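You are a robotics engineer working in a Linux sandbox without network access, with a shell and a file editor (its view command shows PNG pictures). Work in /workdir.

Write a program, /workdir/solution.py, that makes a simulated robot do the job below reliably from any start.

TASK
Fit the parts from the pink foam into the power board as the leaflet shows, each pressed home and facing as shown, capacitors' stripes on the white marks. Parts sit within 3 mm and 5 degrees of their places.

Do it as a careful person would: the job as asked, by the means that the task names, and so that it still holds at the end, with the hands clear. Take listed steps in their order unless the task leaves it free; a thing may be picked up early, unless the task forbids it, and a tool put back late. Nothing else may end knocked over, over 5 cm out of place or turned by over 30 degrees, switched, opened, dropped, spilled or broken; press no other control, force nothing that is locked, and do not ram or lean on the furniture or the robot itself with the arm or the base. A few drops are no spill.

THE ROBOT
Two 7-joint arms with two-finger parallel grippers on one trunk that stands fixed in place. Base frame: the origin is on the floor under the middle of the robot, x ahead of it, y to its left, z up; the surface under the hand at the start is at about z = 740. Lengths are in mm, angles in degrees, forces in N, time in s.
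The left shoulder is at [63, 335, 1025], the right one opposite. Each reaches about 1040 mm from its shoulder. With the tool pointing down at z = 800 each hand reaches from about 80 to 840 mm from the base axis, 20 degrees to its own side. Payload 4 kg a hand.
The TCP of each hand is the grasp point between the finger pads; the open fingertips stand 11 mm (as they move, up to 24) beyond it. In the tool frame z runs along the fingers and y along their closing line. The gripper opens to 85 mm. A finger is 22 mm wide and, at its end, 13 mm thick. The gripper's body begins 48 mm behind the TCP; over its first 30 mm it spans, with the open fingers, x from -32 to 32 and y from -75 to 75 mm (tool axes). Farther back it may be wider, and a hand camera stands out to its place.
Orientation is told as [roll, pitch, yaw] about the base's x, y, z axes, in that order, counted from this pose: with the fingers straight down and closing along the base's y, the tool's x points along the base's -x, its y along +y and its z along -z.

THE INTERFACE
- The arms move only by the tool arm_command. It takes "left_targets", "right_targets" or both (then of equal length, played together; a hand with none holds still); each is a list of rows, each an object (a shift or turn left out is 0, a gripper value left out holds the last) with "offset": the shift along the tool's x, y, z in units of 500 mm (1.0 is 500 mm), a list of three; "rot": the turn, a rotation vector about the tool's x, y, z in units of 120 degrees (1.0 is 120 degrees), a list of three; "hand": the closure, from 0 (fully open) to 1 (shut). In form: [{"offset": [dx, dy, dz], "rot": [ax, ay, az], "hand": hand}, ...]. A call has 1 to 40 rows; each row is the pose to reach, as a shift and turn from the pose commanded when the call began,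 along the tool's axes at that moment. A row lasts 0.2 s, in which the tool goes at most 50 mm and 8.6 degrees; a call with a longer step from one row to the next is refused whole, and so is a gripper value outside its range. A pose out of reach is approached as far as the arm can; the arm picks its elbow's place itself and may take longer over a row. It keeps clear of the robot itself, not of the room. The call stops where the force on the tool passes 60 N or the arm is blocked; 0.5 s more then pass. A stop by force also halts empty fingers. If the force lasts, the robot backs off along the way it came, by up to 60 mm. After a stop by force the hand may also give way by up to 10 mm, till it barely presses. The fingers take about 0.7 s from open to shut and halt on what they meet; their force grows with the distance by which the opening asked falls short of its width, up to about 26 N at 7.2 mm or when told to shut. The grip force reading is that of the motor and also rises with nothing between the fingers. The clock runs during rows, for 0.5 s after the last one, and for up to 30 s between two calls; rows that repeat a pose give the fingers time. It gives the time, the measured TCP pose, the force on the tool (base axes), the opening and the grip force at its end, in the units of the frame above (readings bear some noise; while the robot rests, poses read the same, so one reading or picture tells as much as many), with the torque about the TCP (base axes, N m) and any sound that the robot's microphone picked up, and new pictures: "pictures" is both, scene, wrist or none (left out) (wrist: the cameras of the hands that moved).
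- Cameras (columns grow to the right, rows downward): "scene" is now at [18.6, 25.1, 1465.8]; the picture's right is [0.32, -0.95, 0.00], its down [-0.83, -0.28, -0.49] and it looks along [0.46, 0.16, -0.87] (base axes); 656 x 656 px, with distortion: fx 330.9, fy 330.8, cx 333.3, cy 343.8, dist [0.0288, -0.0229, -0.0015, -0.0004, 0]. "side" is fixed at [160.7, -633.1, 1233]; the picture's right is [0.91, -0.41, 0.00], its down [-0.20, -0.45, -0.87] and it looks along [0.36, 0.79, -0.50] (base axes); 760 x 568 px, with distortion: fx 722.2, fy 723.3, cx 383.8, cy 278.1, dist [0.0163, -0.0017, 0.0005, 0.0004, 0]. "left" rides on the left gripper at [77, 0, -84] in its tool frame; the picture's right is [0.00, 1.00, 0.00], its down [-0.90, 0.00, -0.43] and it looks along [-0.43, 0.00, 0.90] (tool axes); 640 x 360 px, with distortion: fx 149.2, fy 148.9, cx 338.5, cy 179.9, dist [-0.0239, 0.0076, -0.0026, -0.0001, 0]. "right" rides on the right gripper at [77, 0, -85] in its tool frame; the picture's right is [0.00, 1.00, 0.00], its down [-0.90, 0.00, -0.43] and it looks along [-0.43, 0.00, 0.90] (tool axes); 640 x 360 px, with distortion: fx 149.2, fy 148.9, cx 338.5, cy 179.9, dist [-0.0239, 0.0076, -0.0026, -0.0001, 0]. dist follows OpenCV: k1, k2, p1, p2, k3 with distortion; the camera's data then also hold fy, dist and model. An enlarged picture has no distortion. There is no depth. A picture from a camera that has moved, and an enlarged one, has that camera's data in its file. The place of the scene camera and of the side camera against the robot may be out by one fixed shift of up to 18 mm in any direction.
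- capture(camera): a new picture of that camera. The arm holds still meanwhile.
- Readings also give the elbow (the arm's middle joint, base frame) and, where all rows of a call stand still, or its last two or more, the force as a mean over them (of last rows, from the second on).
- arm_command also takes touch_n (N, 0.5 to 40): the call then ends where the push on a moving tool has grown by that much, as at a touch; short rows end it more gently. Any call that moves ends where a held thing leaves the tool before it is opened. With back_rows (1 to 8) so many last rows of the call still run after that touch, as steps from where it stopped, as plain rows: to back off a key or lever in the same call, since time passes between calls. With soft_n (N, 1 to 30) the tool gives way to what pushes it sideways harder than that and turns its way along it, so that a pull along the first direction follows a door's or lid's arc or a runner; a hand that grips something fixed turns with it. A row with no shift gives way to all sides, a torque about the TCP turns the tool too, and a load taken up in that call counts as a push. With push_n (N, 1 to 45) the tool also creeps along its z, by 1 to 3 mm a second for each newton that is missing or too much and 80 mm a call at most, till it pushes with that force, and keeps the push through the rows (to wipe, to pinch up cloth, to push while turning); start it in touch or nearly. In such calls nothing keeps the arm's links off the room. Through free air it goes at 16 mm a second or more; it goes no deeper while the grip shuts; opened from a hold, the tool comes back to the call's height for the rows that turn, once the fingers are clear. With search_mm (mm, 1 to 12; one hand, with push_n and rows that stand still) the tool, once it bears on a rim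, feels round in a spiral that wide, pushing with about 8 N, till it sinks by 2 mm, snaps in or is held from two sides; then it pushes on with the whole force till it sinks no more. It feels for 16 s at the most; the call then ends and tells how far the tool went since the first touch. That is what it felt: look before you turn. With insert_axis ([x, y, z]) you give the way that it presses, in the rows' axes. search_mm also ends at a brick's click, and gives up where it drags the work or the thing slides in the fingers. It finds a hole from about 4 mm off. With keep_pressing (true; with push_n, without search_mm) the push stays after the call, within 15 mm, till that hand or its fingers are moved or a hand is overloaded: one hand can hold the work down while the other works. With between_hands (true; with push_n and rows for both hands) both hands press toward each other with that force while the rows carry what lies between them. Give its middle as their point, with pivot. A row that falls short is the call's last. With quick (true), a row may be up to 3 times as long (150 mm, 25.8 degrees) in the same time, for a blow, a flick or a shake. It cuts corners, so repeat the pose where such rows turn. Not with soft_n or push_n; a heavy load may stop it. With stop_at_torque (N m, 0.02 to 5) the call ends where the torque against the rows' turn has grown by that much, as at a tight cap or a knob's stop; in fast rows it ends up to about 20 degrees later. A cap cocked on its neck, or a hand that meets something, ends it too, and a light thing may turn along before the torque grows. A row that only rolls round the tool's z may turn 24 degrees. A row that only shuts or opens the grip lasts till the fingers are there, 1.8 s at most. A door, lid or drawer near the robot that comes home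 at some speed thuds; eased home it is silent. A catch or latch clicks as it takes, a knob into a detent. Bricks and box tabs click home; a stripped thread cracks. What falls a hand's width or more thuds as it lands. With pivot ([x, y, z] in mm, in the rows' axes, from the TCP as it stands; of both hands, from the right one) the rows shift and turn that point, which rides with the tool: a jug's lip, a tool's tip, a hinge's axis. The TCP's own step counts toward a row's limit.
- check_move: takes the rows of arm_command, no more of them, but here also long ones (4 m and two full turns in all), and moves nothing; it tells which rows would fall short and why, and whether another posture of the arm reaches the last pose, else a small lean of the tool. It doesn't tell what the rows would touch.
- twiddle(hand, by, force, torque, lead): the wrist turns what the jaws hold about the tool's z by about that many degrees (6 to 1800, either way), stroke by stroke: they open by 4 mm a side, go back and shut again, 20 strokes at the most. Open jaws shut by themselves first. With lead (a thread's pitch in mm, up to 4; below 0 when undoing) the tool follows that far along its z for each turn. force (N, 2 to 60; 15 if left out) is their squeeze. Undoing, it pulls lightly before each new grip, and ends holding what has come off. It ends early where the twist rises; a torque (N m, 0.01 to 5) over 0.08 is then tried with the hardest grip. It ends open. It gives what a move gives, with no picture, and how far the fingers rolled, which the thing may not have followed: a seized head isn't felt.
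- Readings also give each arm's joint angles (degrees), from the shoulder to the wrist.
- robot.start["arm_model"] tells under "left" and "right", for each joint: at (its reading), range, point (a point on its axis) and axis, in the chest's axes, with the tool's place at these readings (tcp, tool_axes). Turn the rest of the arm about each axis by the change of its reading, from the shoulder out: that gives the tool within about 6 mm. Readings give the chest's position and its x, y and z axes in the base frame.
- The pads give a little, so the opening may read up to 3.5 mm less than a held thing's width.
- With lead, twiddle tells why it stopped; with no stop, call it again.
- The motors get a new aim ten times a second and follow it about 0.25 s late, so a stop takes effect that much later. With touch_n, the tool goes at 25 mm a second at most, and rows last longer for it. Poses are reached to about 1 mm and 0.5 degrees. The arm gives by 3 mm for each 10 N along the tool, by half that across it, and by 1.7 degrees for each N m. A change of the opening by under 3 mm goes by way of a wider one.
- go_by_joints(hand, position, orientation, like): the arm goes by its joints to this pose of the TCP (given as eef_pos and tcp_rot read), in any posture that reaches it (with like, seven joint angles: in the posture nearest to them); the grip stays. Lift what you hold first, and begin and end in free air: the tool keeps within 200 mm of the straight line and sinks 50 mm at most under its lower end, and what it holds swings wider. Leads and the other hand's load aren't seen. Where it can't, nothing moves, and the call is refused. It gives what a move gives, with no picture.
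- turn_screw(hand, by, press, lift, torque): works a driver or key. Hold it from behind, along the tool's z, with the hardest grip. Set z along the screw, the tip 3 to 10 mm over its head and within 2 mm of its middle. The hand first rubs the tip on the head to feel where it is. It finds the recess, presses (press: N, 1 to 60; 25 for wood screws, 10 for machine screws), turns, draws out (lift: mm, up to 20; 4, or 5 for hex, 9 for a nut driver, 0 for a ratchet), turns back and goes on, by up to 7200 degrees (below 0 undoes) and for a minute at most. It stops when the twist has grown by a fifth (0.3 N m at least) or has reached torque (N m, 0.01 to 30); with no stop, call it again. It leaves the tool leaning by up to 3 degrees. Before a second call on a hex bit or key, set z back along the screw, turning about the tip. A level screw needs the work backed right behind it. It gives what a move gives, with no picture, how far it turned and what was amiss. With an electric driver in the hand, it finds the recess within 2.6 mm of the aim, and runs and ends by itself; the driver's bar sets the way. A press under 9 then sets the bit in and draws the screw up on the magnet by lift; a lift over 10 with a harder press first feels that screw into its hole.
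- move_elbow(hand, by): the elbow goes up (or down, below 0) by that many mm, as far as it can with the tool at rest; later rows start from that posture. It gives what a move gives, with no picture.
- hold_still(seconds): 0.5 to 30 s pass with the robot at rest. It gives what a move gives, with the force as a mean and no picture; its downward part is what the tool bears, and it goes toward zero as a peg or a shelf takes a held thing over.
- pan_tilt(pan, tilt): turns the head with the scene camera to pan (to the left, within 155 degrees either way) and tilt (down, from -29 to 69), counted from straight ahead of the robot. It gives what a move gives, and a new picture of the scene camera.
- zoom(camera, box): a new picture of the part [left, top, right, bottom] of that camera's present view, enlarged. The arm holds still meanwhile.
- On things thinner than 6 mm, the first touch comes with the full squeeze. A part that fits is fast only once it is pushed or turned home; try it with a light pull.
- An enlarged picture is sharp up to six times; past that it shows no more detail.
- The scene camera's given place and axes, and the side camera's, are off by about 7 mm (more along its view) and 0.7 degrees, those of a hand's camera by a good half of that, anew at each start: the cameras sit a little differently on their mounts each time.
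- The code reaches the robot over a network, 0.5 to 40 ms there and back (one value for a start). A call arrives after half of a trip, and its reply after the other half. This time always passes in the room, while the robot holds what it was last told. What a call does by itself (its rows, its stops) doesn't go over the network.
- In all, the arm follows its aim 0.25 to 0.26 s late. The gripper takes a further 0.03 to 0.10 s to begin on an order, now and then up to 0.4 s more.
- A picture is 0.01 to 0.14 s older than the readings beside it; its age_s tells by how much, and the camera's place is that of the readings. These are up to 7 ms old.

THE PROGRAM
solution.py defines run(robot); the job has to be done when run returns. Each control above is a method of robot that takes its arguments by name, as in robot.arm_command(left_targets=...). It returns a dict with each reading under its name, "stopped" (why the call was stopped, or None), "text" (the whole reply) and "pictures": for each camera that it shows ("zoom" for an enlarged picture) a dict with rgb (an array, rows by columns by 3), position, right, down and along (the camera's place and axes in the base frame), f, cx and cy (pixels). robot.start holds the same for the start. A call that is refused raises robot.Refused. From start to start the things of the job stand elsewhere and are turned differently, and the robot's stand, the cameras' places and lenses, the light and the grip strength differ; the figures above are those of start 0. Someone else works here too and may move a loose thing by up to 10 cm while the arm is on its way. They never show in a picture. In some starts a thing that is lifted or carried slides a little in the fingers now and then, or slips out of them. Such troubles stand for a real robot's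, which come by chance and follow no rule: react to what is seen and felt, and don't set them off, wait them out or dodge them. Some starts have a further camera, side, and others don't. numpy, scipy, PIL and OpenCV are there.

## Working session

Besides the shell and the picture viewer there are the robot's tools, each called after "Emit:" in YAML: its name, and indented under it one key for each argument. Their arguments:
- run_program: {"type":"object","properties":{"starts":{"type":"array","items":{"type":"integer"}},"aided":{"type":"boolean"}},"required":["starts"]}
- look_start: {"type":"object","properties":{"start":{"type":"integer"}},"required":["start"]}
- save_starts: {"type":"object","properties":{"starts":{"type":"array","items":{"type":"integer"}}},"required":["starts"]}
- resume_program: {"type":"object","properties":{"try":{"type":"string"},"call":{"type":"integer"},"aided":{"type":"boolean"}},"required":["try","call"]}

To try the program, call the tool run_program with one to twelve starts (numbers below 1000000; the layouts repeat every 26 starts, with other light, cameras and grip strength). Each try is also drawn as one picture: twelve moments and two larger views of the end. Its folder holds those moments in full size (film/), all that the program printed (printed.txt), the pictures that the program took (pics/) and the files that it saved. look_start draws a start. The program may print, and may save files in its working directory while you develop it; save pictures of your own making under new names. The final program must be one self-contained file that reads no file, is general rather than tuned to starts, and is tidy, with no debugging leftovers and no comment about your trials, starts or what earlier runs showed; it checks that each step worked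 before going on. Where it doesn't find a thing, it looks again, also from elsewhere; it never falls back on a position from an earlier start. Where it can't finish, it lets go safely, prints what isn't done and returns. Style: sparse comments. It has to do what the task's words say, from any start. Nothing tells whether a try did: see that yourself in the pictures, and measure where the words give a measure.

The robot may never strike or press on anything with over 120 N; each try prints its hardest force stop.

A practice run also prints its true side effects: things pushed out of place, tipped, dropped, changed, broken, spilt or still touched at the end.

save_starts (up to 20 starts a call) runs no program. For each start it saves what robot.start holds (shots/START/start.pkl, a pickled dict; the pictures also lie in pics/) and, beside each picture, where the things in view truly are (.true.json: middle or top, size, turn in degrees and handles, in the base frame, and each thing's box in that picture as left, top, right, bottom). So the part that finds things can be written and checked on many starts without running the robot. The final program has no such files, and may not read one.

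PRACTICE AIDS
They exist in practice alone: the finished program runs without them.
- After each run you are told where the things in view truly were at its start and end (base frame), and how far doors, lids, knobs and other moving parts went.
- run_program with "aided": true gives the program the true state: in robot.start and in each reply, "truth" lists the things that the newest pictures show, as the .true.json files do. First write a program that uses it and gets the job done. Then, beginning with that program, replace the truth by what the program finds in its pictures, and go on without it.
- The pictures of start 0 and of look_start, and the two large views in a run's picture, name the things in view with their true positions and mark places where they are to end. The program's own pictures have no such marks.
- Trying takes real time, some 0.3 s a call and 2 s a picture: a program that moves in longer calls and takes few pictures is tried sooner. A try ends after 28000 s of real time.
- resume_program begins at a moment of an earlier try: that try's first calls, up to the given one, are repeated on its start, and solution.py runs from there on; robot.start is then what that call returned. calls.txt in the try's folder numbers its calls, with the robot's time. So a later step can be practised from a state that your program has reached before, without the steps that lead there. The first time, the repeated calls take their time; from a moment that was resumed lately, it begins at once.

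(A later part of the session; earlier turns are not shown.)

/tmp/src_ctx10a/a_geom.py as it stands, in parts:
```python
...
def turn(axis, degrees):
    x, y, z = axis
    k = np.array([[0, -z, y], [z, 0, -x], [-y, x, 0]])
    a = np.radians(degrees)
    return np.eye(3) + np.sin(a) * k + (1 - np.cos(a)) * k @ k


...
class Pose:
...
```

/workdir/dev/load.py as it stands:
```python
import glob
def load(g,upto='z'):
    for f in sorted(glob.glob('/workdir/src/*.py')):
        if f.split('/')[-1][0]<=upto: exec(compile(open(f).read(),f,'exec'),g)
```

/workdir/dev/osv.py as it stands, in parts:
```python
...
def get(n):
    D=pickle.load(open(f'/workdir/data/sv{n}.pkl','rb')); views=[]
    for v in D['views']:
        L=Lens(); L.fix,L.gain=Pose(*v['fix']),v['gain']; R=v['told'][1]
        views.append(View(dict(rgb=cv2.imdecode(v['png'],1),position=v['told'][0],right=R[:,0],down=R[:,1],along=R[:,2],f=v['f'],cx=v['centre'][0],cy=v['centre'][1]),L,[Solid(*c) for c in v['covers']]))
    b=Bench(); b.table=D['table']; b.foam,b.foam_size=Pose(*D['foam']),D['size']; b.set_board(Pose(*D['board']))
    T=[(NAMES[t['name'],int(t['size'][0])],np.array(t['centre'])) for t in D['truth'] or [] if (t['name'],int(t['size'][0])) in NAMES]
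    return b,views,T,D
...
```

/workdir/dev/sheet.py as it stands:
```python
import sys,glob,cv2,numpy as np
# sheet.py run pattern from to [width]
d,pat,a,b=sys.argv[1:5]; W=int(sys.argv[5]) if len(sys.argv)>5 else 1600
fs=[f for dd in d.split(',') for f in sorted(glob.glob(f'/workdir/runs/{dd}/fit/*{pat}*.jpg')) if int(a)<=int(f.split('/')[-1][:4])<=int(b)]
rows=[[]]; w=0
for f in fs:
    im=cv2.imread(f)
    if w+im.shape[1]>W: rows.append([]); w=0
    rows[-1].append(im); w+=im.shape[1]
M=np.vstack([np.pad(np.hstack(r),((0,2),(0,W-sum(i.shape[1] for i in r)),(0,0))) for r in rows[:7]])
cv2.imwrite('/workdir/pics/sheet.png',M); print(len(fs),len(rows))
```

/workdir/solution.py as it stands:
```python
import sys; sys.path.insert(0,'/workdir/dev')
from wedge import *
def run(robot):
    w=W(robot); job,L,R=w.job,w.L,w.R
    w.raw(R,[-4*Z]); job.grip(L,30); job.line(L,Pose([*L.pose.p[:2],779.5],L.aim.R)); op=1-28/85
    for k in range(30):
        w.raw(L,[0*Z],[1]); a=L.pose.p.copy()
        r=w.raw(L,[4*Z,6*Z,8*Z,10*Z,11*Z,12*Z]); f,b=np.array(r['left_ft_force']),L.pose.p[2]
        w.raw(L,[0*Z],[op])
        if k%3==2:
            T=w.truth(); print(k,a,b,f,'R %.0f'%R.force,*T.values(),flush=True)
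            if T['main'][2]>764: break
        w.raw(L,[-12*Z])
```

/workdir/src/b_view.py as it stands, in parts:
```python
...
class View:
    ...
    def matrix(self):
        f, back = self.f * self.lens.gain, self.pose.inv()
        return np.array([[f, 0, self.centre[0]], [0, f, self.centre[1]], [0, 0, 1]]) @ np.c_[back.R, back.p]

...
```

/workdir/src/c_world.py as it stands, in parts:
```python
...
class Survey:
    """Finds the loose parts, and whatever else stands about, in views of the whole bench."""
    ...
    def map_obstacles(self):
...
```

View /workdir/pics/t.png

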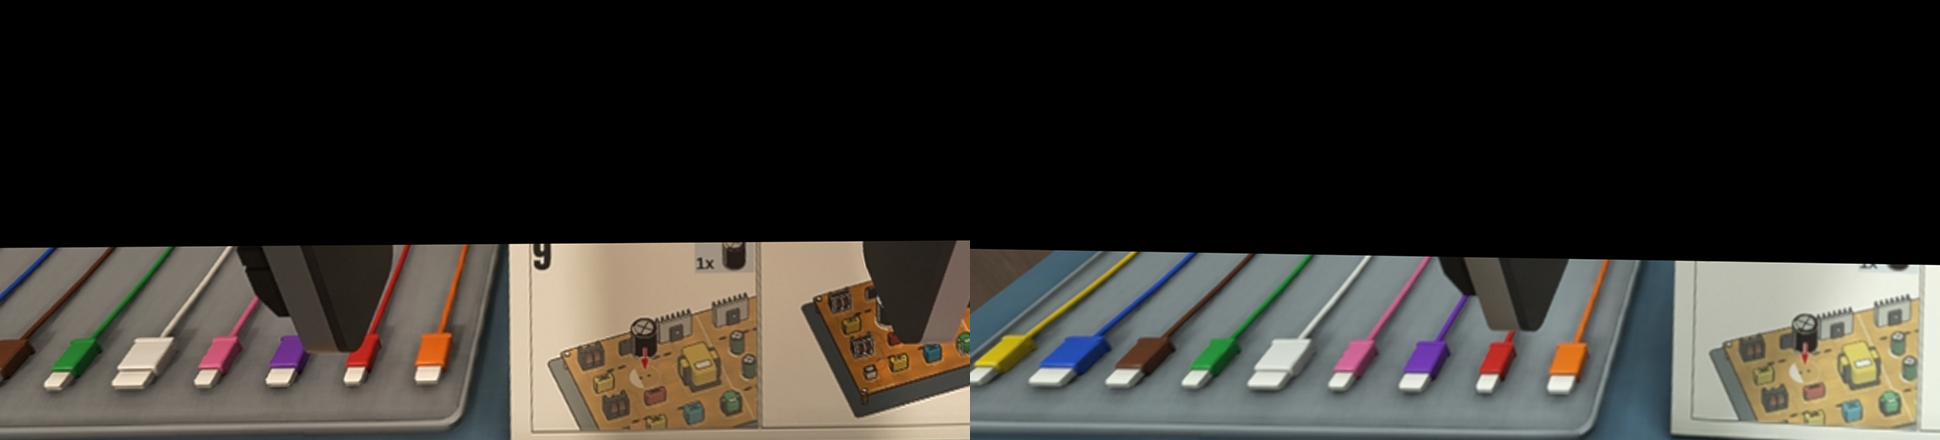

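```bash
cd /workdir; cat > dev/t77.py <<'E'
from osv import *
ims=[]
for n in (14,11,5):
    b,views,T,D=get(n); s=Survey(b,views); F=[]; f0=s.leaflet_foot; s.leaflet_foot=lambda:(F.append(f0()),F[-1])[1]; s.map_obstacles(); P=F[0]@Pose(R=turn(Y,30))
    v=views[0]
    H=v.matrix@np.c_[np.r_[-P.R[:,1]/4,0],np.r_[-P.R[:,2]/4,0],np.r_[P((4,-60,90)),1]]
    ims.append(cv2.warpPerspective(v.rgb,H,(660,380),flags=cv2.INTER_CUBIC|cv2.WARP_INVERSE_MAP)[...,::-1])
cv2.imwrite('/workdir/pics/t.png',np.hstack(ims))
E
dev/py t77.py; grep -a -v "creep\|dots\|PRINT\| pull" runs/023_start23/events.txt | grep -a -A22 "plan C1" | cut -c1-210 | head -40; grep -a -B6 "found no way" runs/023_start12/events.txt | cut -c1-150 | head -8
```

```text
#1257 plan C1 give right cost 0.1 tilt 1 w 29.5/40 at [518.5  75.4 771.6]
#1259  fit pick C1 score 0.50 d [-0.4 -0.4  0.2] [-0.3 -0.4  0.7]
#1270  held right w 29.7 at [17.8 -0.  16.8] z [-10.   0.   0.]
#1274  fit measure C1 score 0.43 margin 0.06 mid [ 458.3 -118.3  817.4] z [1.7 6.9 7. ] d [0.  0.1 1.1] [1.2 1.  2.9] cpu 0.9
#1283  held left w 29.8 at [ 0.2  0.1 55. ] z [ -0.1  -0.  -10. ]
#1285  fit measure C1 score 0.42 margin 0.00 mid [ 458.5 -118.9  817.7] z [1.8 6.9 7. ] d [ 0.7 -0.3 -0.1] [-0.5  0.1 89.1] cpu 0.9
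#1288  holes True [ 0.6 -0.1  0. ]
#1296  insert False left part at [ 1.2 -1.7 47.2] the left tool went since the first touch: [2.1, -1.1, -1.3]
#1301  fit measure C1 score 0.40 margin 0.03 mid [ 466.7 -121.7  813.6] z [-0.4  6.9  7.2] d [ 2.4 -0.9  0.3] [ -5.3 -10.7  -5. ] cpu 0.7
#1304  holes True [0.1 0.3 0. ]
#1312  insert False left part at [ 4.4  3.7 48.6] the left tool went since the first touch: [-3.8, 3.9, -1.9]
#1317  fit measure C1 score 0.43 margin 0.05 mid [ 457.8 -118.9  813.6] z [-0.2  6.9  7.3] d [-0.1 -0.1 -0.1] [ 1.  -0.1  4.1] cpu 0.7
#1320  holes True [-0.1 -0.1  0. ]
#1328  insert False left part at [-2.7  2.7 47.8] the left tool went since the first touch: [0.8, -3.2, -0.1]
#1331 TROUBLE in fit Trouble the bulk capacitor did not go into its holes
#1350  fit inspect C1 score 0.44 margin 0.00 mid [ 461.6 -100.8  767.1] z [-9.9 -1.1  0. ] d [ 0.6  0.7 -0.3] [-165.5   68.4    0.5] cpu 1.3
#1350 plan C1 give right cost 0.1 tilt 0 w 29.5/40 at [ 463.6 -100.6  784.3]
#1352  fit pick C1 score 0.47 d [-0.1 -0.5  0.7] [-1.7  0.4  0.7]
#1364  held right w 29.3 at [17.8  0.  17.8] z [-10.  -0.  -0.]
#1368  fit measure C1 score 0.44 margin 0.06 mid [ 459.1 -120.8  816.2] z [1.8 7.  6.9] d [0.6 0.3 1.6] [ -0.5   0.8 -23.7] cpu 0.8
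#1378  held left w 29.6 at [ 0.4 -0.  54.5] z [  0.   0. -10.]
#1380  fit measure C1 score 0.48 margin 0.06 mid [ 459.  -120.9  815.8] z [1.8 7.1 6.9] d [ 0.  -0.1 -0.3] [ 0.4 -0.1 -0.4] cpu 0.8
#1383  holes True [-0.2  0.4  0. ]
#1390  insert True left part at [-0.6 -0.4  0.6] the left tool went since the first touch: [0.1, -0.1, -4.9] heard: snap stopped in row 3 (left hand): it sank and bears again, or is held from two sides; the com
#1398  fit press C1 score 0.26 margin 0.06 mid [491.9 250.1 790.4] z [-0.2 -0.2 10. ] d [-0.8 -0.6  0.4] [-1.5 -0.7 -0.4] cpu 0.6
#1398 == fit 18 C1 DONE clock 1978.0 cpu 123 q3 19.8 -21.8
#1404 VERDICT 15 good of 15 fitted 19
#1407 end clock 1996.3 real 3151 cpu 123
#762  fit inspect LF score 0.42 margin 0.17 mid [639.9  83.6 748.9] z [-5.8  8.2 -0.2] d [ 0.  -0.1  0. ] [-0.9  0.  -0.1] cpu 0.6
#762 plan LF give right cost 0.5 tilt 2 w 26.0/36 at [644.5  76.3 773.6]
#764  fit pick LF score 0.46 d [-0.4  0.6  0.1] [ 2.3 -0.2  0. ]
#769  creep pick short 0.0 err [-0.4  0.4 -1.8]
#774  pull LF -0.14 z 778.7 w 26.1 other 1
#775  held right w 26.1 at [ 3.6  0.  23.9] z [-10.  -0.  -0.]
#776 TROUBLE in hand_over Trouble the left arm found no way
#776 PRINT trying again: the left arm found no way
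```

View /workdir/pics/t.png

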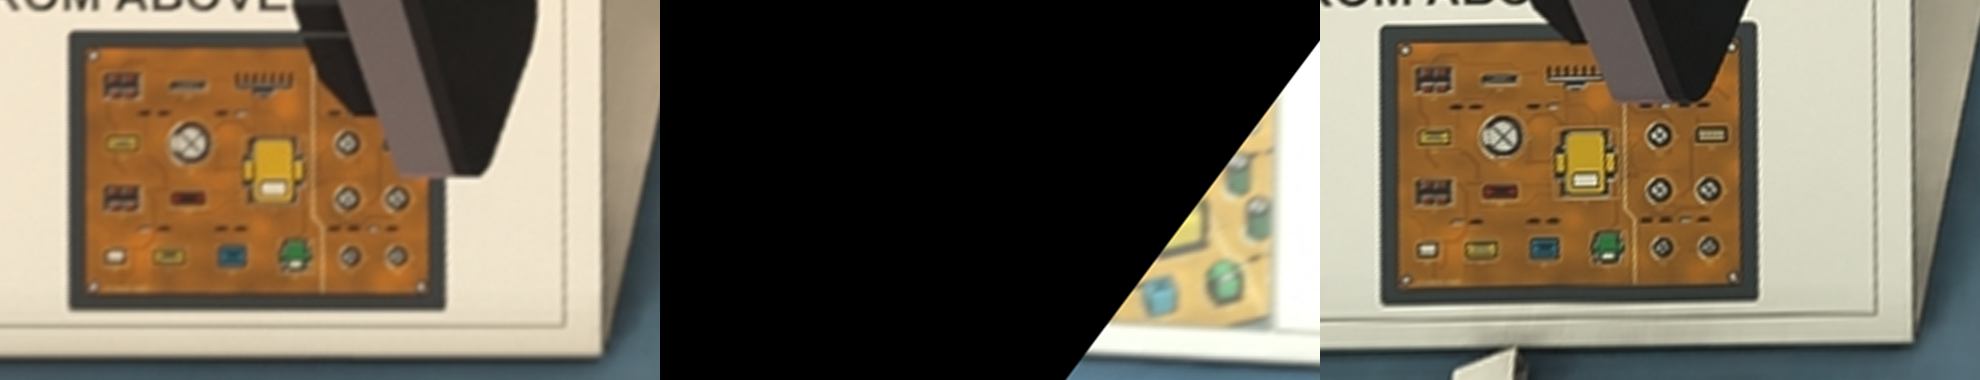

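```bash
cd /workdir; python3 dev/sheet.py 023_start23 C1 1250 1400; grep -a -h "fit measure C[123]" runs/023_start*/events.txt | awk '{k=$4; m=$8; b=(m<0.02)?"<.02":(m<0.04)?"<.04":(m<0.07)?"<.07":">"; c[k" "b]++} END{for(i in c) print i,c[i]}' | sort | tr '\n' ';'; echo; grep -a -H "fit measure C[123]" runs/023_start*/events.txt | sed 's/.*start//;s/.events.txt//;s/mid.*d \[/d [/' | awk '{x=$(NF-2); gsub(/\]/,"",x); if (x>25||x<-25) print}' | cut -c1-120
```

```text
11 3
C1 <.02 1;C1 <.04 1;C1 <.07 7;C1 > 13;C2 <.02 1;C2 <.04 7;C2 <.07 31;C2 > 22;C3 <.07 26;C3 > 14;
0:#542  fit measure C3 score 0.30 margin 0.04 d [-0.1  0.2  1.3] [-1.5 -0.4 -0.4] cpu 0.7
0:#554  fit measure C3 score 0.43 margin 0.07 d [ 0.  -0.2  0.2] [ 0.2 -1.5  0. ] cpu 0.7
0:#724  fit measure C3 score 0.34 margin 0.07 d [-0.4 -0.4 -0.5] [-0.8  1.8  7.8] cpu 0.7
0:#820  fit measure C2 score 0.30 margin 0.04 d [0.1 0.2 0.8] [ 0.3 -0.1 -0.6] cpu 0.7
0:#862  fit measure C2 score 0.30 margin 0.07 d [ 0.4 -0.8  0.1] [-1.7  0.2  1. ] cpu 0.6
0:#1329  fit measure C1 score 0.38 margin 0.09 d [0.4 0.9 2.3] [ 0.3 -1.  -0.2] cpu 0.8
0:#1343  fit measure C1 score 0.45 margin 0.15 d [-0.1 -0.4 -0.5] [ 0.1  0.  -0.9] cpu 0.8
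11:#675  fit measure C3 score 0.30 margin 0.05 d [0.3 0.5 0.7] [-0.1  0.6 12. ] cpu 0.7
11:#727  fit measure C3 score 0.37 margin 0.05 d [ 0.5  0.5 -0. ] [-1.   3.3 -1.1] cpu 0.9
11:#738  fit measure C3 score 0.41 margin 0.07 d [-0.6  0.3  0.1] [ 1.9 -0.9 -0.7] cpu 0.6
11:#779  fit measure C2 score 0.25 margin 0.05 d [0.1 0.6 1.1] [ 1.2  0.9 -2.9] cpu 0.7
11:#835  fit measure C2 score 0.34 margin 0.05 d [-0.1  0.3  1.2] [0.1 1.5 3.8] cpu 0.7
11:#846  fit measure C2 score 0.37 margin 0.09 d [-0.2  0.5  0.5] [ 0.4 -0.7 -0.3] cpu 0.6
11:#920  fit measure C2 score 0.34 margin 0.04 d [ 0.4 -0.7  0.9] [-2.  -0.2  5.2] cpu 0.7
11:#1412  fit measure C1 score 0.40 margin 0.11 d [-0.3 -0.1  0.3] [-0.1 -0.6 -0.3] cpu 0.8
12:#460  fit measure C3 score 0.32 margin 0.04 d [-0.8 -0.1  0.4] [ 1.5 -1.7  8.2] cpu 0.8
12:#472  fit measure C3 score 0.44 margin 0.07 d [-0.2  0.1  0.5] [-0.3  1.2 -0.9] cpu 0.7
12:#516  fit measure C3 score 0.33 margin 0.04 d [-0.3  0.   0.4] [ 0.1 -0.3  3.4] cpu 0.7
12:#524  fit measure C3 score 0.33 margin 0.05 d [ 0.1 -0.6  0.2] [ 1.4 -1.1  1. ] cpu 0.7
12:#570  fit measure C2 score 0.28 margin 0.06 d [-0.4 -0.2 -0.1] [-0.8 -0.6 -2.6] cpu 0.8
12:#581  fit measure C2 score 0.25 margin 0.04 d [-0.4 -0.6  1.1] [ 1.1 -0.6 -0.2] cpu 0.7
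12:#672  fit measure C2 score 0.32 margin 0.05 d [ 0.5 -0.3 -0.2] [-1.  -0.7  5.7] cpu 0.7
12:#1098  fit measure C1 score 0.39 margin 0.12 d [-1.2 -0.3 -0.2] [-0.8  0.4 -0.3] cpu 0.8
13:#503  fit measure C3 score 0.33 margin 0.07 d [-1.2 -0.4 -1.1] [ 0.6  3.4 -5. ] cpu 0.6
13:#570  fit measure C3 score 0.34 margin 0.05 d [ 0.2 -0.5  1.2] [ 1.3  0.1 -0.1] cpu 0.7
13:#693  fit measure C2 score 0.31 margin 0.05 d [ 0.1  0.  -0.2] [2.2 1.7 5.6] cpu 0.7
13:#749  fit measure C2 score 0.30 margin 0.05 d [ 0.5 -0.1 -0.6] [  0.8  -0.7 -16.1] cpu 0.7
13:#763  fit measure C2 score 0.40 margin 0.07 d [ 0.2 -0.4 -0.1] [-0.1 -0.5 -0.7] cpu 0.7
13:#1170  fit measure C1 score 0.36 margin 0.05 d [0.  0.4 1.1] [-0.4 -1.1 -2. ] cpu 0.8
13:#1184  fit measure C1 score 0.42 margin 0.13 d [ 0.  -0.9 -0.8] [-0.8  0.4 -0. ] cpu 1.0
14:#922  fit measure C2 score 0.31 margin 0.07 d [0.5 0.7 0.7] [ 1.1 -1.4 -2.6] cpu 0.8
14:#984  fit measure C2 score 0.27 margin 0.03 d [-0.4 -1.   0.4] [-1.  -0.3  4.6] cpu 0.8
14:#1035  fit measure C2 score 0.28 margin 0.05 d [-0.3 -0.3  0.2] [ 0.7 -0.1 -2.5] cpu 0.8
14:#1047  fit measure C2 score 0.24 margin 0.04 d [ 0.3 -0.3  0.2] [-1.  -0.3 -0.7] cpu 0.8
14:#1472  fit measure C1 score 0.37 margin 0.08 d [-0.3  0.1  1.6] [ 0.4 -0.4  3.8] cpu 0.8
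14:#1485  fit measure C1 score 0.44 margin 0.13 d [-0.2 -0.2 -0.5] [-0.3 -0.1 -0.6] cpu 1.0
18:#690  fit measure C2 score 0.29 margin 0.05 d [ 0.2 -0.1  0.4] [-0.1  0.5 -0.3] cpu 0.7
18:#804  fit measure C2 score 0.38 margin 0.08 d [-0.1  0.6  0.8] [ 0.4 -1.2  1. ] cpu 0.7
21:#551  fit measure C3 score 0.41 margin 0.06 d [ 0.2 -0.5  0.9] [ 0.1  1.1 -0.4] cpu 0.6
21:#654  fit measure C3 score 0.48 margin 0.07 d [-0.2  0.1 -0.5] [ 0.  -0.1 -0.5] cpu 0.6
21:#697  fit measure C2 score 0.28 margin 0.05 d [-0.5  0.8 -1. ] [-0.8  1.7 -2.8] cpu 0.7
21:#707  fit measure C2 score 0.37 margin 0.09 d [-0.3  0.3  0.6] [ 0.5 -1.5 -0.2] cpu 0.6
21:#774  fit measure C2 score 0.27 margin 0.05 d [-0.1  0.1  0.6] [-1.2  1.9 -0.3] cpu 0.7
21:#831  fit measure C2 score 0.38 margin 0.05 d [-0.2 -1.1 -0. ] [-0.6 -2.8 -0.7] cpu 0.7
21:#1445  fit measure C1 score 0.45 margin 0.09 d [0.6 1.1 0.6] [ 0.4  0.1 -0.8] cpu 0.8
21:#1458  fit measure C1 score 0.50 margin 0.13 d [ 0.3 -0.3 -0.1] [-0.2  0.3 -0.8] cpu 0.8
23:#520  fit measure C3 score 0.33 margin 0.04 d [-0.6  0.1 -0.5] [-2.5  0.2  8.5] cpu 0.7
23:#533  fit measure C3 score 0.35 margin 0.05 d [ 0.1 -0.4  1.1] [ 2.2 -0.9 -2.3] cpu 0.7
23:#578  fit measure C3 score 0.32 margin 0.04 d [-0.4 -0.5  0.2] [-1.4 -1.5 -1.6] cpu 0.7
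23:#592  fit measure C3 score 0.36 margin 0.05 d [ 0.5 -0.2  0.3] [ 1.1  1.2 -1.1] cpu 0.7
23:#638  fit measure C2 score 0.26 margin 0.04 d [-0.2  0.   0.9] [ 0.  -0.6 -0.7] cpu 0.7
23:#652  fit measure C2 score 0.28 margin 0.02 d [ 0.5 -0.8  0.4] [ 0.   0.2 -0.1] cpu 0.7
23:#696  fit measure C2 score 0.29 margin 0.04 d [-0.1  0.2  0.1] [ 0.5 -0.4 -2.2] cpu 0.7
23:#754  fit measure C2 score 0.26 margin 0.03 d [ 0.2 -0.5  1.3] [ 0.5 -2.6 -1.1] cpu 0.7
23:#766  fit measure C2 score 0.26 margin 0.04 d [ 0.2 -0.7  0.3] [-0.2  0.  -0.6] cpu 0.7
23:#1285  fit measure C1 score 0.42 margin 0.00 d [ 0.7 -0.3 -0.1] [-0.5  0.1 89.1] cpu 0.9
23:#1301  fit measure C1 score 0.40 margin 0.03 d [ 2.4 -0.9  0.3] [ -5.3 -10.7  -5. ] cpu 0.7
23:#1317  fit measure C1 score 0.43 margin 0.05 d [-0.1 -0.1 -0.1] [ 1.  -0.1  4.1] cpu 0.7
23:#1368  fit measure C1 score 0.44 margin 0.06 d [0.6 0.3 1.6] [ -0.5   0.8 -23.7] cpu 0.8
23:#1380  fit measure C1 score 0.48 margin 0.06 d [ 0.  -0.1 -0.3] [ 0.4 -0.1 -0.4] cpu 0.8
25:#527  fit measure C3 score 0.40 margin 0.07 d [-0.  -0.7  0.3] [-0.3 -0.3 -0. ] cpu 0.6
25:#565  fit measure C3 score 0.31 margin 0.05 d [ 0.2 -0.5 -0.3] [-3.8  3.2 -1.4] cpu 0.7
25:#614  fit measure C2 score 0.29 margin 0.06 d [ 0.2  0.  -1.1] [-1.3  1.7 -2.8] cpu 0.7
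25:#714  fit measure C2 score 0.30 margin 0.05 d [-0.3  0.8  0.8] [ 0.8  2.3 -1.8] cpu 0.8
25:#1129  fit measure C1 score 0.39 margin 0.09 d [0.1 1.7 0. ] [ 0.7 -0.1 -0.3] cpu 0.9
9:#715  fit measure C3 score 0.30 margin 0.04 d [-0.4 -0.1  0.2] [ 0.1  2.8 -1.4] cpu 0.7
9:#727  fit measure C3 score 0.44 margin 0.07 d [0.3 0.3 0.8] [ 0.5 -2.4 -0.6] cpu 0.6
9:#770  fit measure C2 score 0.36 margin 0.05 d [ 0.8 -0.7  1.2] [ 0.  -0.9 -0.1] cpu 0.7
9:#780  fit measure C2 score 0.41 margin 0.07 d [ 0.6 -0.3  0.3] [0.1 0.1 2. ] cpu 0.6
9:#927  fit measure C2 score 0.26 margin 0.05 d [ 0.6  0.7 -1.9] [-3.7  1.2  4.9] cpu 0.7
9:#1559  fit measure C1 score 0.21 margin 0.05 d [ 0.3 -0.   0.6] [ 0.8  2.3 -0.7] cpu 1.0
```

View /workdir/pics/sheet.png

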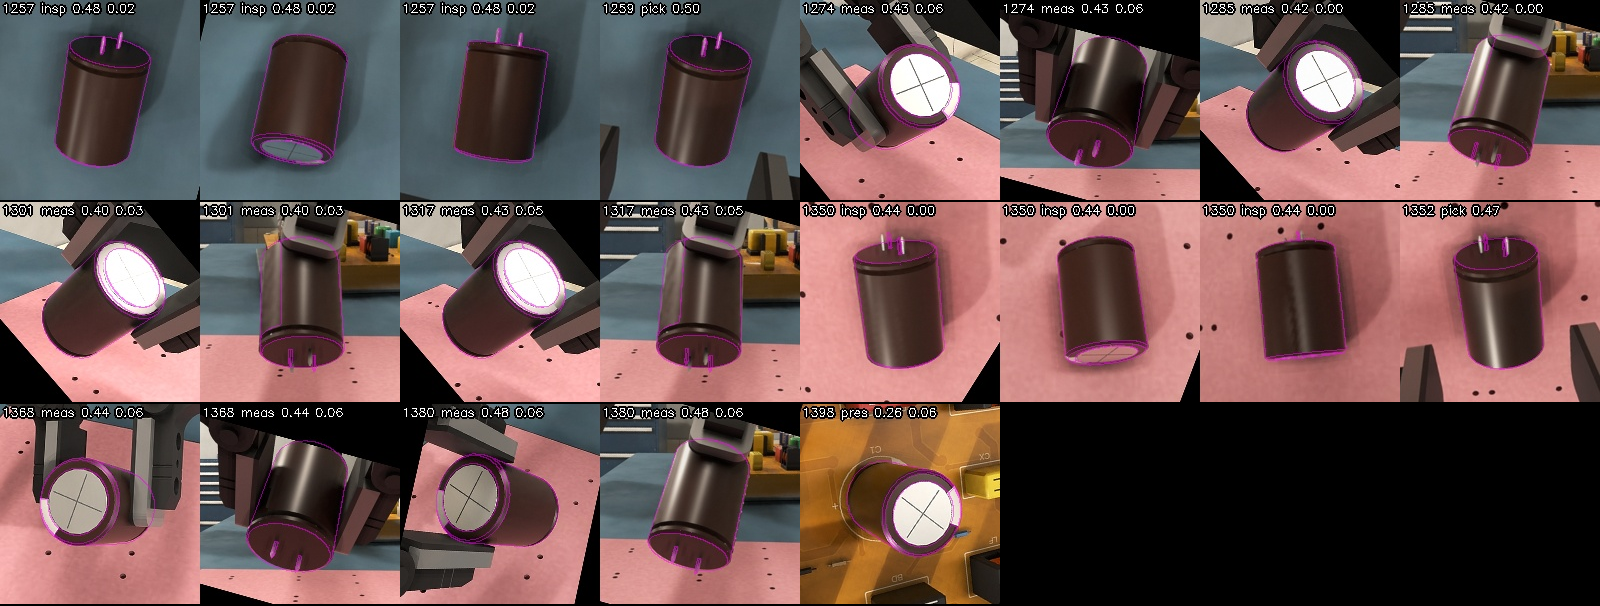

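```bash
cd /workdir; ls; wc -l src/*.py; ls runs | tail -20; cat dev/stub.py; cat dev/build.py
```

```text
data
dev
mont.py
pics
runs
shots
solution.py
src
start0
tr.py
tr2.py
   100 src/a_geom.py
   192 src/b_view.py
   196 src/b_z_models.py
   337 src/c_fit.py
   324 src/c_world.py
   298 src/d_arm.py
   149 src/e_grasp.py
   623 src/f_job.py
  2219 total
019_start24
020_start21
021_start21
022_start21
023_start0
023_start11
023_start12
023_start13
023_start14
023_start17
023_start18
023_start21
023_start23
023_start25
023_start5
023_start9
024_start17
025_start17
026_start17
027_start17
import sys; sys.path.insert(0,'/workdir/dev')
import harness
harness.SECONDS=3600; harness.TROUBLES=12
run=harness.run
import glob,sys
text=''.join(open(p).read() for p in sorted(glob.glob('/workdir/src/*.py')))
open(sys.argv[1] if sys.argv[1:] else '/workdir/solution.py','w').write(text)
print(text.count('\n'),'lines; long:',sum(len(l)>125 for l in text.split('\n')))
```

```bash
cd /workdir; sed -n 1,330p src/f_job.py
```

```text
# ---------------------------------------------------------------- the job

SURVEY = {'right': [(40, -250), (-140, -250), (-140, -20), (40, -20)], 'left': [(40, 200), (-140, 200), (-40, 450)]}
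CALIBRATION = [(0, 0, 230, 0), (0, -25, 190, 90), (60, 22, 220, -50), (120, 0, 230, 0), (180, 20, 220, -50),
               (90, -25, 190, 90)]
INSPECTION = [(60, 75, 75), (60, -75, 75), (0, 0, 70)]
SLACK = 0.45


class Job(Body):
    def __init__(self, robot):
        super().__init__(robot)
        self.doubted, self.troubles = set(), 0

    def ranked(self, options):
        """Options by their cost. After troubles they are shuffled a little, so that a failure is not repeated."""
        options = sorted(options, key=lambda option: option[0])
        ranks = np.arange(len(options)) + 2 * self.troubles * RANDOM.random(len(options))
        return [options[k][1:] for k in np.argsort(ranks)]

    # Finding things

    def find_foam(self, picture):
        for pan, tilt in ((0, 60), (25, 55), (-25, 55), (0, 40), (0, 68)):
            foam = picture and find_face([View(picture, Lens())], pinkish, self.bench.table + FOAM_RISE)
            if foam:
                return foam
            for arm in self.arms:
                self.park(arm)
            picture = self.robot.pan_tilt(pan=pan, tilt=tilt)['pictures']['scene']
        raise Trouble('the pink foam was not found')

    def vantage(self, arm, eye, yaw=0, pitch=0):
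        """Brings a camera to a place, or as near as the arm gets."""
        pose = upright(np.zeros(3), yaw, pitch)
        inward, skyline = unit((arm.chain.shoulder - eye) * [1, 1, 0]), self.bench.skyline()
        for pull, more in itertools.product(range(0, 300, 30), (0, 15, -15)):
            goal = Pose(R=turn(Z, more) @ pose.R)
            goal.p = eye + pull * inward - goal.R @ arm.mount.p
            if self.bench.headroom(goal(self.outline(arm)), skyline) > 0:
                rows, _ = self.path(arm, goal)
                if rows:
                    self.play(arm, rows, 85)
                    return True
        return False

    def circle(self, arm, centre, stands):
        self.park(self.other(arm))
        views = [self.look(arm, centre, 2.6) for yaw, pitch, height, back in stands
                 if self.vantage(arm, centre + height * Z - back * turn(Z, arm.sign * yaw) @ X, arm.sign * yaw, pitch)]
        if not views:
            raise Trouble(f'the {arm.side} camera found no place to look from')
        return views

    def overview(self, shift):
        views = []
        for arm in (self.right, self.left):
            self.park(self.other(arm))
            for place in SURVEY[arm.side]:
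                if self.vantage(arm, self.bench.foam.p + (*place, 300 - FOAM_RISE) + shift):
                    views.append(self.look_wide(arm))
        return views

    def prepare(self, first):
        """Finds the foam and the board, calibrates the cameras on their holes and finds the parts."""
        bench = self.bench
        bench.foam, bench.foam_size = self.find_foam(first and self.robot.start['pictures']['scene'])
        views = self.overview(np.zeros(3) if first else RANDOM.uniform((-60, -60, 0), (40, 150, 40)))
        board = find_face(views, orange, bench.table + BOARD_RISE)
        if not board:
            raise Trouble('the board was not found')
        bench.set_board(board[0])
        close = {}
        for arm, face, ground in ((self.left, bench.board, printed_board), (self.right, bench.foam, pinkish)):
            close[arm] = self.circle(arm, face.p, CALIBRATION)
            face.p[2] = calibrate(close[arm] + [view for view in views if view.lens is arm.lens], face.p, ground)
        bench.table = (bench.foam.p[2] - FOAM_RISE + bench.board.p[2] - BOARD_RISE) / 2
        bench.place_board(close[self.left], 180)
        self.take_stock(views)

    def take_stock(self, views):
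        bench = self.bench
        bench.foam, bench.foam_size = find_face(views, pinkish, bench.foam.p[2]) or (bench.foam, bench.foam_size)
        bench.set_board(bench.board)
        survey = Survey(bench, views)
        survey.map_obstacles()
        survey.find_parts()
        survey.map_obstacles()

    def search_again(self):
        """Looks over the whole bench anew, from somewhat elsewhere."""
        bench, views = self.bench, self.overview(RANDOM.uniform((-40, -60, -50), (20, 60, 0)))
        seen, size = find_face(views, orange, bench.board.p[2]) or (bench.board, BOARD_SIZE)
        twist = wrap(2 * heading(bench.board.R.T @ seen.R[:, np.argmax(size)])) / 2
        moved = np.allclose(sorted(size), sorted(BOARD_SIZE), atol=12) and \
            (abs(twist) > 2 or np.linalg.norm(seen.p - bench.board.p) > 4)
        if moved:
            bench.board = Pose(seen.p, turn(Z, twist) @ bench.board.R)
        self.take_stock(views)
        if moved:
            bench.place_board(self.circle(self.left, bench.board.p, CALIBRATION[::2]), 6)

    def inspect(self, part, preferred):
        """Looks at a loose part from near by, and improves its pose and those of its neighbours."""
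        spot, skyline, points = part.middle, self.bench.skyline(), hand_points(60)
        for arm, tilt, yaw in self.ranked((abs(tilt) + abs(yaw) / 20 + 25 * (arm is not preferred), arm, tilt, yaw)
                                          for arm in self.arms for tilt in (0, 20, -20, 35) for yaw in range(-180, 180, 30)):
            R = turn(unit(np.cross(spot - arm.chain.shoulder, Z)), tilt) @ turn(Z, yaw) @ levelled(arm.aim).R
            poses = [Pose(spot - R @ offset, R) for offset in INSPECTION]
            lacks = [max(-self.bench.headroom(pose(points), skyline), 0) for pose in poses]
            poses = [pose.moved(lack * Z) for pose, lack in zip(poses, lacks)]
            if max(lacks) < 45 and all(arm.reaches(pose, 225) for pose in poses):
                rows, q = self.path(arm, poses[0], points=points)
                if rows and arm.route(poses[1:], poses[0], q)[0]:
                    break
        else:
            self.forget(part, 'is out of reach')
        self.park(self.other(arm))
        views = []
        for pose in poses:
            self.travel(arm, pose, 60)
            views.append(self.look(arm, spot))
        self.raise_elbow(arm)
        self.recognise(part, views)

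    def forget(self, part, why):
        self.bench.phantoms.append((part.kind, part.middle))
        self.bench.loose.remove(part)
        raise Lost(f'the {part.kind.name} {why}')

    def recognise(self, part, views):
        bench, kind = self.bench, part.kind
        for other in bench.loose:
            if other is not part and np.linalg.norm(other.middle - part.middle) < kind.radius + other.kind.radius + 25:
                sights = bench.sights(other.kind, views, other.middle, without=other)
                if len(sights) > 1:
                    pose, score = refine(other.kind, sights, other.pose)
                    other.pose = pose if score > 0.15 else other.pose
        centre, best = part.middle, (0,)
        for spot in [centre] + [centre + turn(Z, a) @ (14 * X) for a in range(0, 360, 60)]:
            sights = bench.sights(kind, views, spot, without=part)
            if sights and best[0] < 0.25:
                guesses = [refine(kind, sights, pose) for pose in (part.pose, bench.search(kind, sights, spot))]
                pose, score, _ = settle(kind, sights, max(guesses, key=lambda guess: guess[1])[0])
                score *= bench.rests(Part(kind, pose)) ** 2
                if score > best[0] and not any(Part(kind, pose).overlaps(o) for o in bench.parts if o is not part and o.kind is kind):
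                    best = score, pose
        if best[0] < 0.15:
            self.forget(part, 'is not where it was seen')
        part.score, part.pose = best[0], bench.unsunk(kind, best[1])

    # Planning

    def takers(self, index):
        """The arms that can seat a part in a slot, with how awkward that is."""
        spot = self.bench.slot(index).p
        return {arm: arm.strain(spot) + (arm is self.right) / 2 for arm in self.arms
                if arm.reaches(upright(spot + 30 * Z, 0)) and arm.reaches(upright(spot + 90 * Z, 0))}

    def plan(self, part, index=None):
        """The best grasp that an arm can make, or None. Without a slot, the part is only to be moved."""
        takers = {} if index is None else self.takers(index)
        hands = {'fit': takers, 'give': {self.other(arm): cost for arm, cost in takers.items()},
                 'move': {arm: arm.strain(part.middle) / 10 for arm in self.arms}}
        crowds = {arm: 4 * self.bench.plugged(part) * (arm.sign * (self.bench.foam.p - part.middle)[1] > 50) for arm in self.arms}
        options = [(cost + more + crowds[arm] + 0.2 * self.troubles * RANDOM.random(), role, arm, R)
                   for R in orientations(part) for role, cost in roles(part, R)
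                   for arm, more in hands[role].items() if arm.reaches(Pose(part.middle, R).along(-HOVER * Z))]
        obstacles, relief, best = self.bench.obstacles(part), self.bench.relief(part), None
        for cost, role, arm, R in sorted(options, key=lambda option: option[0]):
            if best and cost >= best.cost:
                break
            poor, *place = place_fingers(part, R, role, obstacles)
            if place and self.bench.headroom(place[0](hand_points(place[2], np.s_[9:])), relief) > 8:
                cost += poor + 2.5 * sum(gap < 8 and twist < 20 for gap, twist in map(place[0].gap, part.failed))
                grasp = Grasp(arm, role, part, *place, cost)
                if (not best or cost < best.cost) and self.feasible(grasp, index):
                    best = grasp
        return best

    def feasible(self, grasp, index):
        arm = grasp.arm
        rows, q = self.path(arm, grasp.hover, points=hand_points(max(grasp.opening, arm.width)))
        if rows and arm.route([grasp.pose, grasp.pose.moved((HOVER - 10) * Z)], grasp.hover, q)[0]:
            return grasp.role != 'fit' or bool(self.seat_poses(arm, index, grasp.hold, grasp.opening, grasp.hover, q))
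        return False

    def seat_poses(self, arm, index, hold, opening, start=None, q=None):
        """The poses of a hand that seat its part, the best first. An upright hand has room over any slot."""
        bench, found = self.bench, []
        for spin in (0,) if SLOTS[index][0].faces else (0, 180):
            goal = bench.slot(index) @ Pose(R=turn(Z, spin)) @ hold.inv()
            points = goal(hand_points(opening, step=4))
            if bench.headroom(points, bench.relief(unknown=angle(goal.R[:, 2], -Z) > 12)) > 0:
                rows, end = self.path(arm, goal.moved(HOVER * Z), start, q)
                if rows and arm.route([goal], rows[-1], end)[0]:
                    cramped = bench.headroom(points, bench.relief()) < 0
                    found.append((len(rows) + max(abs(end[6]) - 150, 0) * 3 + 30 * cramped, goal))
        return [goal for _, goal in sorted(found, key=lambda item: item[0])]

    def first_reached(self, arm, options, allowed=lambda goal: True):
        """Of some poses with their costs, the cheapest that an arm can come down to."""
        other = self.other(arm)
        for goal, in self.ranked(options):
            if arm.reaches(goal) and arm.reaches(goal.along(-HOVER * Z)) and allowed(goal):
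                rows, q = self.path(arm, goal.moved(HOVER * Z), beside=other.aim)
                if rows and arm.route([goal], rows[-1], q)[0] and \
                        cdist(arm.chain.links(q), other.chain.links(other.q)).min() > 120:
                    return goal
        return None

    def stations(self):
        """Turns of the two hands' common frame over the foam, with the place where they meet."""
        places = itertools.product((15, 0, 30, -15), (-15, -70, 40))
        return self.ranked((k, turn(Y, lean), self.bench.foam.p + shift * X) for k, (lean, shift) in enumerate(places))

    def clearance(self, centre, clouds):
        """How far a meeting of the hands must be raised."""
        return max(-self.bench.headroom(np.vstack(clouds), self.bench.skyline()), self.bench.table + 70 - centre[2]) + 5

    # Handling

    def pick(self, grasp):
        arm, part, bench = grasp.arm, grasp.part, self.bench
        self.park(self.other(arm))
        self.travel(arm, grasp.hover, grasp.opening)
        sights = bench.sights(part.kind, [self.look(arm, part.middle)], part.middle, without=part)
        if not sights or refine(part.kind, sights, part.pose, (0.7, 0.7, 0.7, 2, 2, 2), bands=(1.4, 0.8))[1] < 0.3 * part.score:
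            part.failed.append(grasp.pose)
            raise Trouble(f'the {part.kind.name} has moved')
        goal = grasp.pose
        part.failed.append(goal)
        depth = fingertip(grasp.width) - grasp.hold(part.kind.skin)[:, 2].min()
        self.line(arm, goal.along(-(depth + 5) * Z))
        self.trim(arm, goal.along(-(depth + 5) * Z), 0.7)
        short = self.creep(arm, goal)
        if short > 2.5:
            raise Trouble(f'a finger met something beside the {part.kind.name}')
        if short:
            self.line(arm, arm.aim.along(-0.7 * Z))
        else:
            self.trim(arm, goal, 0.7)
        hold = arm.pose.inv() @ part.pose
        self.grip(arm, 0)
        if abs(arm.width - grasp.width + 0.5) > 2.5:
            self.grip(arm, grasp.opening)
            raise Trouble(f'the fingers did not close on the {part.kind.name} as planned')
        self.loosen(arm, part)
        bench.loose.remove(part)
        arm.load, arm.hold = part, seated(part.kind, hold, arm.width)
        self.line(arm, Pose(arm.aim.p * [1, 1, 0] + (goal.p[2] + HOVER - 10) * Z, arm.aim.R))

    def pull(self, arm, part):
        """How much more than a part's weight a hand bears."""
        return -self.note(self.robot.hold_still(seconds=2))[arm.side + '_mean force'][2] - part.kind.weight

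    def loosen(self, arm, part):
        """Lifts a gripped part a little. If it clings, the other hand holds the foam while a steady pull draws it out."""
        start, way, helper = arm.aim, part.pose.R[:, 2], self.other(arm)
        if not self.bench.plugged(part):
            self.line(arm, start.moved(6 * Z), step=3)
            if self.pull(arm, part) < SLACK:
                return
            self.line(arm, start, step=3)
            way = Z
        way_back, strength = self.hold_foam(helper, part.middle)
        for _ in range(120):
            pull = self.pull(arm, part)
            if (arm.pose.p - start.p) @ way > (PIN + 2 if pull < SLACK else PIN + 8):
                break
            self.play(arm, [arm.aim.moved(way * (3 if pull < SLACK else np.clip(0.4 * (strength - pull), -1, 2.5)))])
        if pull > SLACK:
            self.grip(arm, arm.width + 6)
            raise Trouble(f'the {part.kind.name} sticks fast')
        if way_back:
            self.line(helper, way_back[0])
            self.play(helper, way_back)

    def hold_foam(self, arm, spot):
        """Presses the foam down with shut fingers. Gives the hand's way back, and how hard one may pull at a spot."""
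        bench, picker, options = self.bench, self.other(arm), []
        half, points, relief = bench.foam_size / 2, hand_points(0), cv2.dilate(bench.relief(), disc(3))

        def lever(place):
            near, far = (half + np.outer((-1, 1), bench.foam.inv()(point)[:2]) for point in (spot, place))
            return (near / far).max()

        def free(goal):
            return bench.headroom(goal(points), relief) > -0.5 and \
                min(hand_gap(goal(points) + rise * Z, picker.aim, picker.width) for rise in (-14, 0, HOVER)) > 15

        places = bench.foam([(*(half - 16) * (u, v), 0) for u in np.linspace(-1, 1, 13) for v in np.linspace(-1, 1, 9)])
        for (side, tilt), yaw in itertools.product(((0, 40), (45, 35), (-45, 35), (0, 15)), (0, 90, -90)):
            touch = Pose(R=turn(Z, 90 * arm.sign + side) @ turn(Y, tilt) @ upright(spot, yaw).R).along(-fingertip(0) * Z)
            touch = touch.moved(-touch(points)[:, 2].min() * Z)
            options += [(lever(place) + abs(side) / 100 + abs(yaw) / 300, touch.moved(place))
                        for place in places if lever(place) < 6]
        self.grip(arm, 0)
        goal = self.first_reached(arm, options, free)
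        if goal is None:
            return None, 1
        way_back = self.travel(arm, goal.moved(HOVER * Z))
        self.line(arm, goal.moved(8 * Z))
        self.creep(arm, goal.moved(-6 * Z))
        self.line(arm, arm.aim.moved(-7 * Z), step=3, touch_n=35)
        return way_back, min(1 + 0.8 * arm.force / lever(goal(fingertip(0) * Z)), 8)

    def put_down(self, arm):
        """Lays the load on a free spot."""
        bench, part, hold = self.bench, arm.load, arm.hold
        self.park(self.other(arm))
        down, points, relief, options = resting(part.kind, hold), self.outline(arm), bench.relief(), []
        level = np.degrees(np.arctan2(down[0], down[2]))
        for (cost, spot), pitch, yaw in itertools.product(bench.free_spots(arm.chain.shoulder),
                                                          np.linspace(0, np.clip(level, -45, 45), 5), range(-180, 180, 30)):
            R = turn(Z, yaw) @ levelled(arm.aim).R @ turn(Y, -pitch)
            goal = Pose(spot - R @ hold(part.kind.middle), R)
            goal = goal.moved(-bench.headroom(goal(points), relief) * Z)
            drop = goal(hold(part.kind.skin))[:, 2].min() - spot[2]
            options.append((cost / 4 + drop + abs(pitch - level) / 4 + abs(yaw) / 90, goal))
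        goal = self.first_reached(arm, options)
        if goal is None:
            raise Trouble(f'there is no place to put the {part.kind.name} down')
        self.travel(arm, goal.moved(HOVER * Z))
        self.line(arm, goal.moved(8 * Z))
        self.creep(arm, goal.moved(-4 * Z), 3)
        self.line(arm, arm.aim.moved(0.6 * Z))
        part.pose, part.failed, arm.load = arm.pose @ hold, [], None
```

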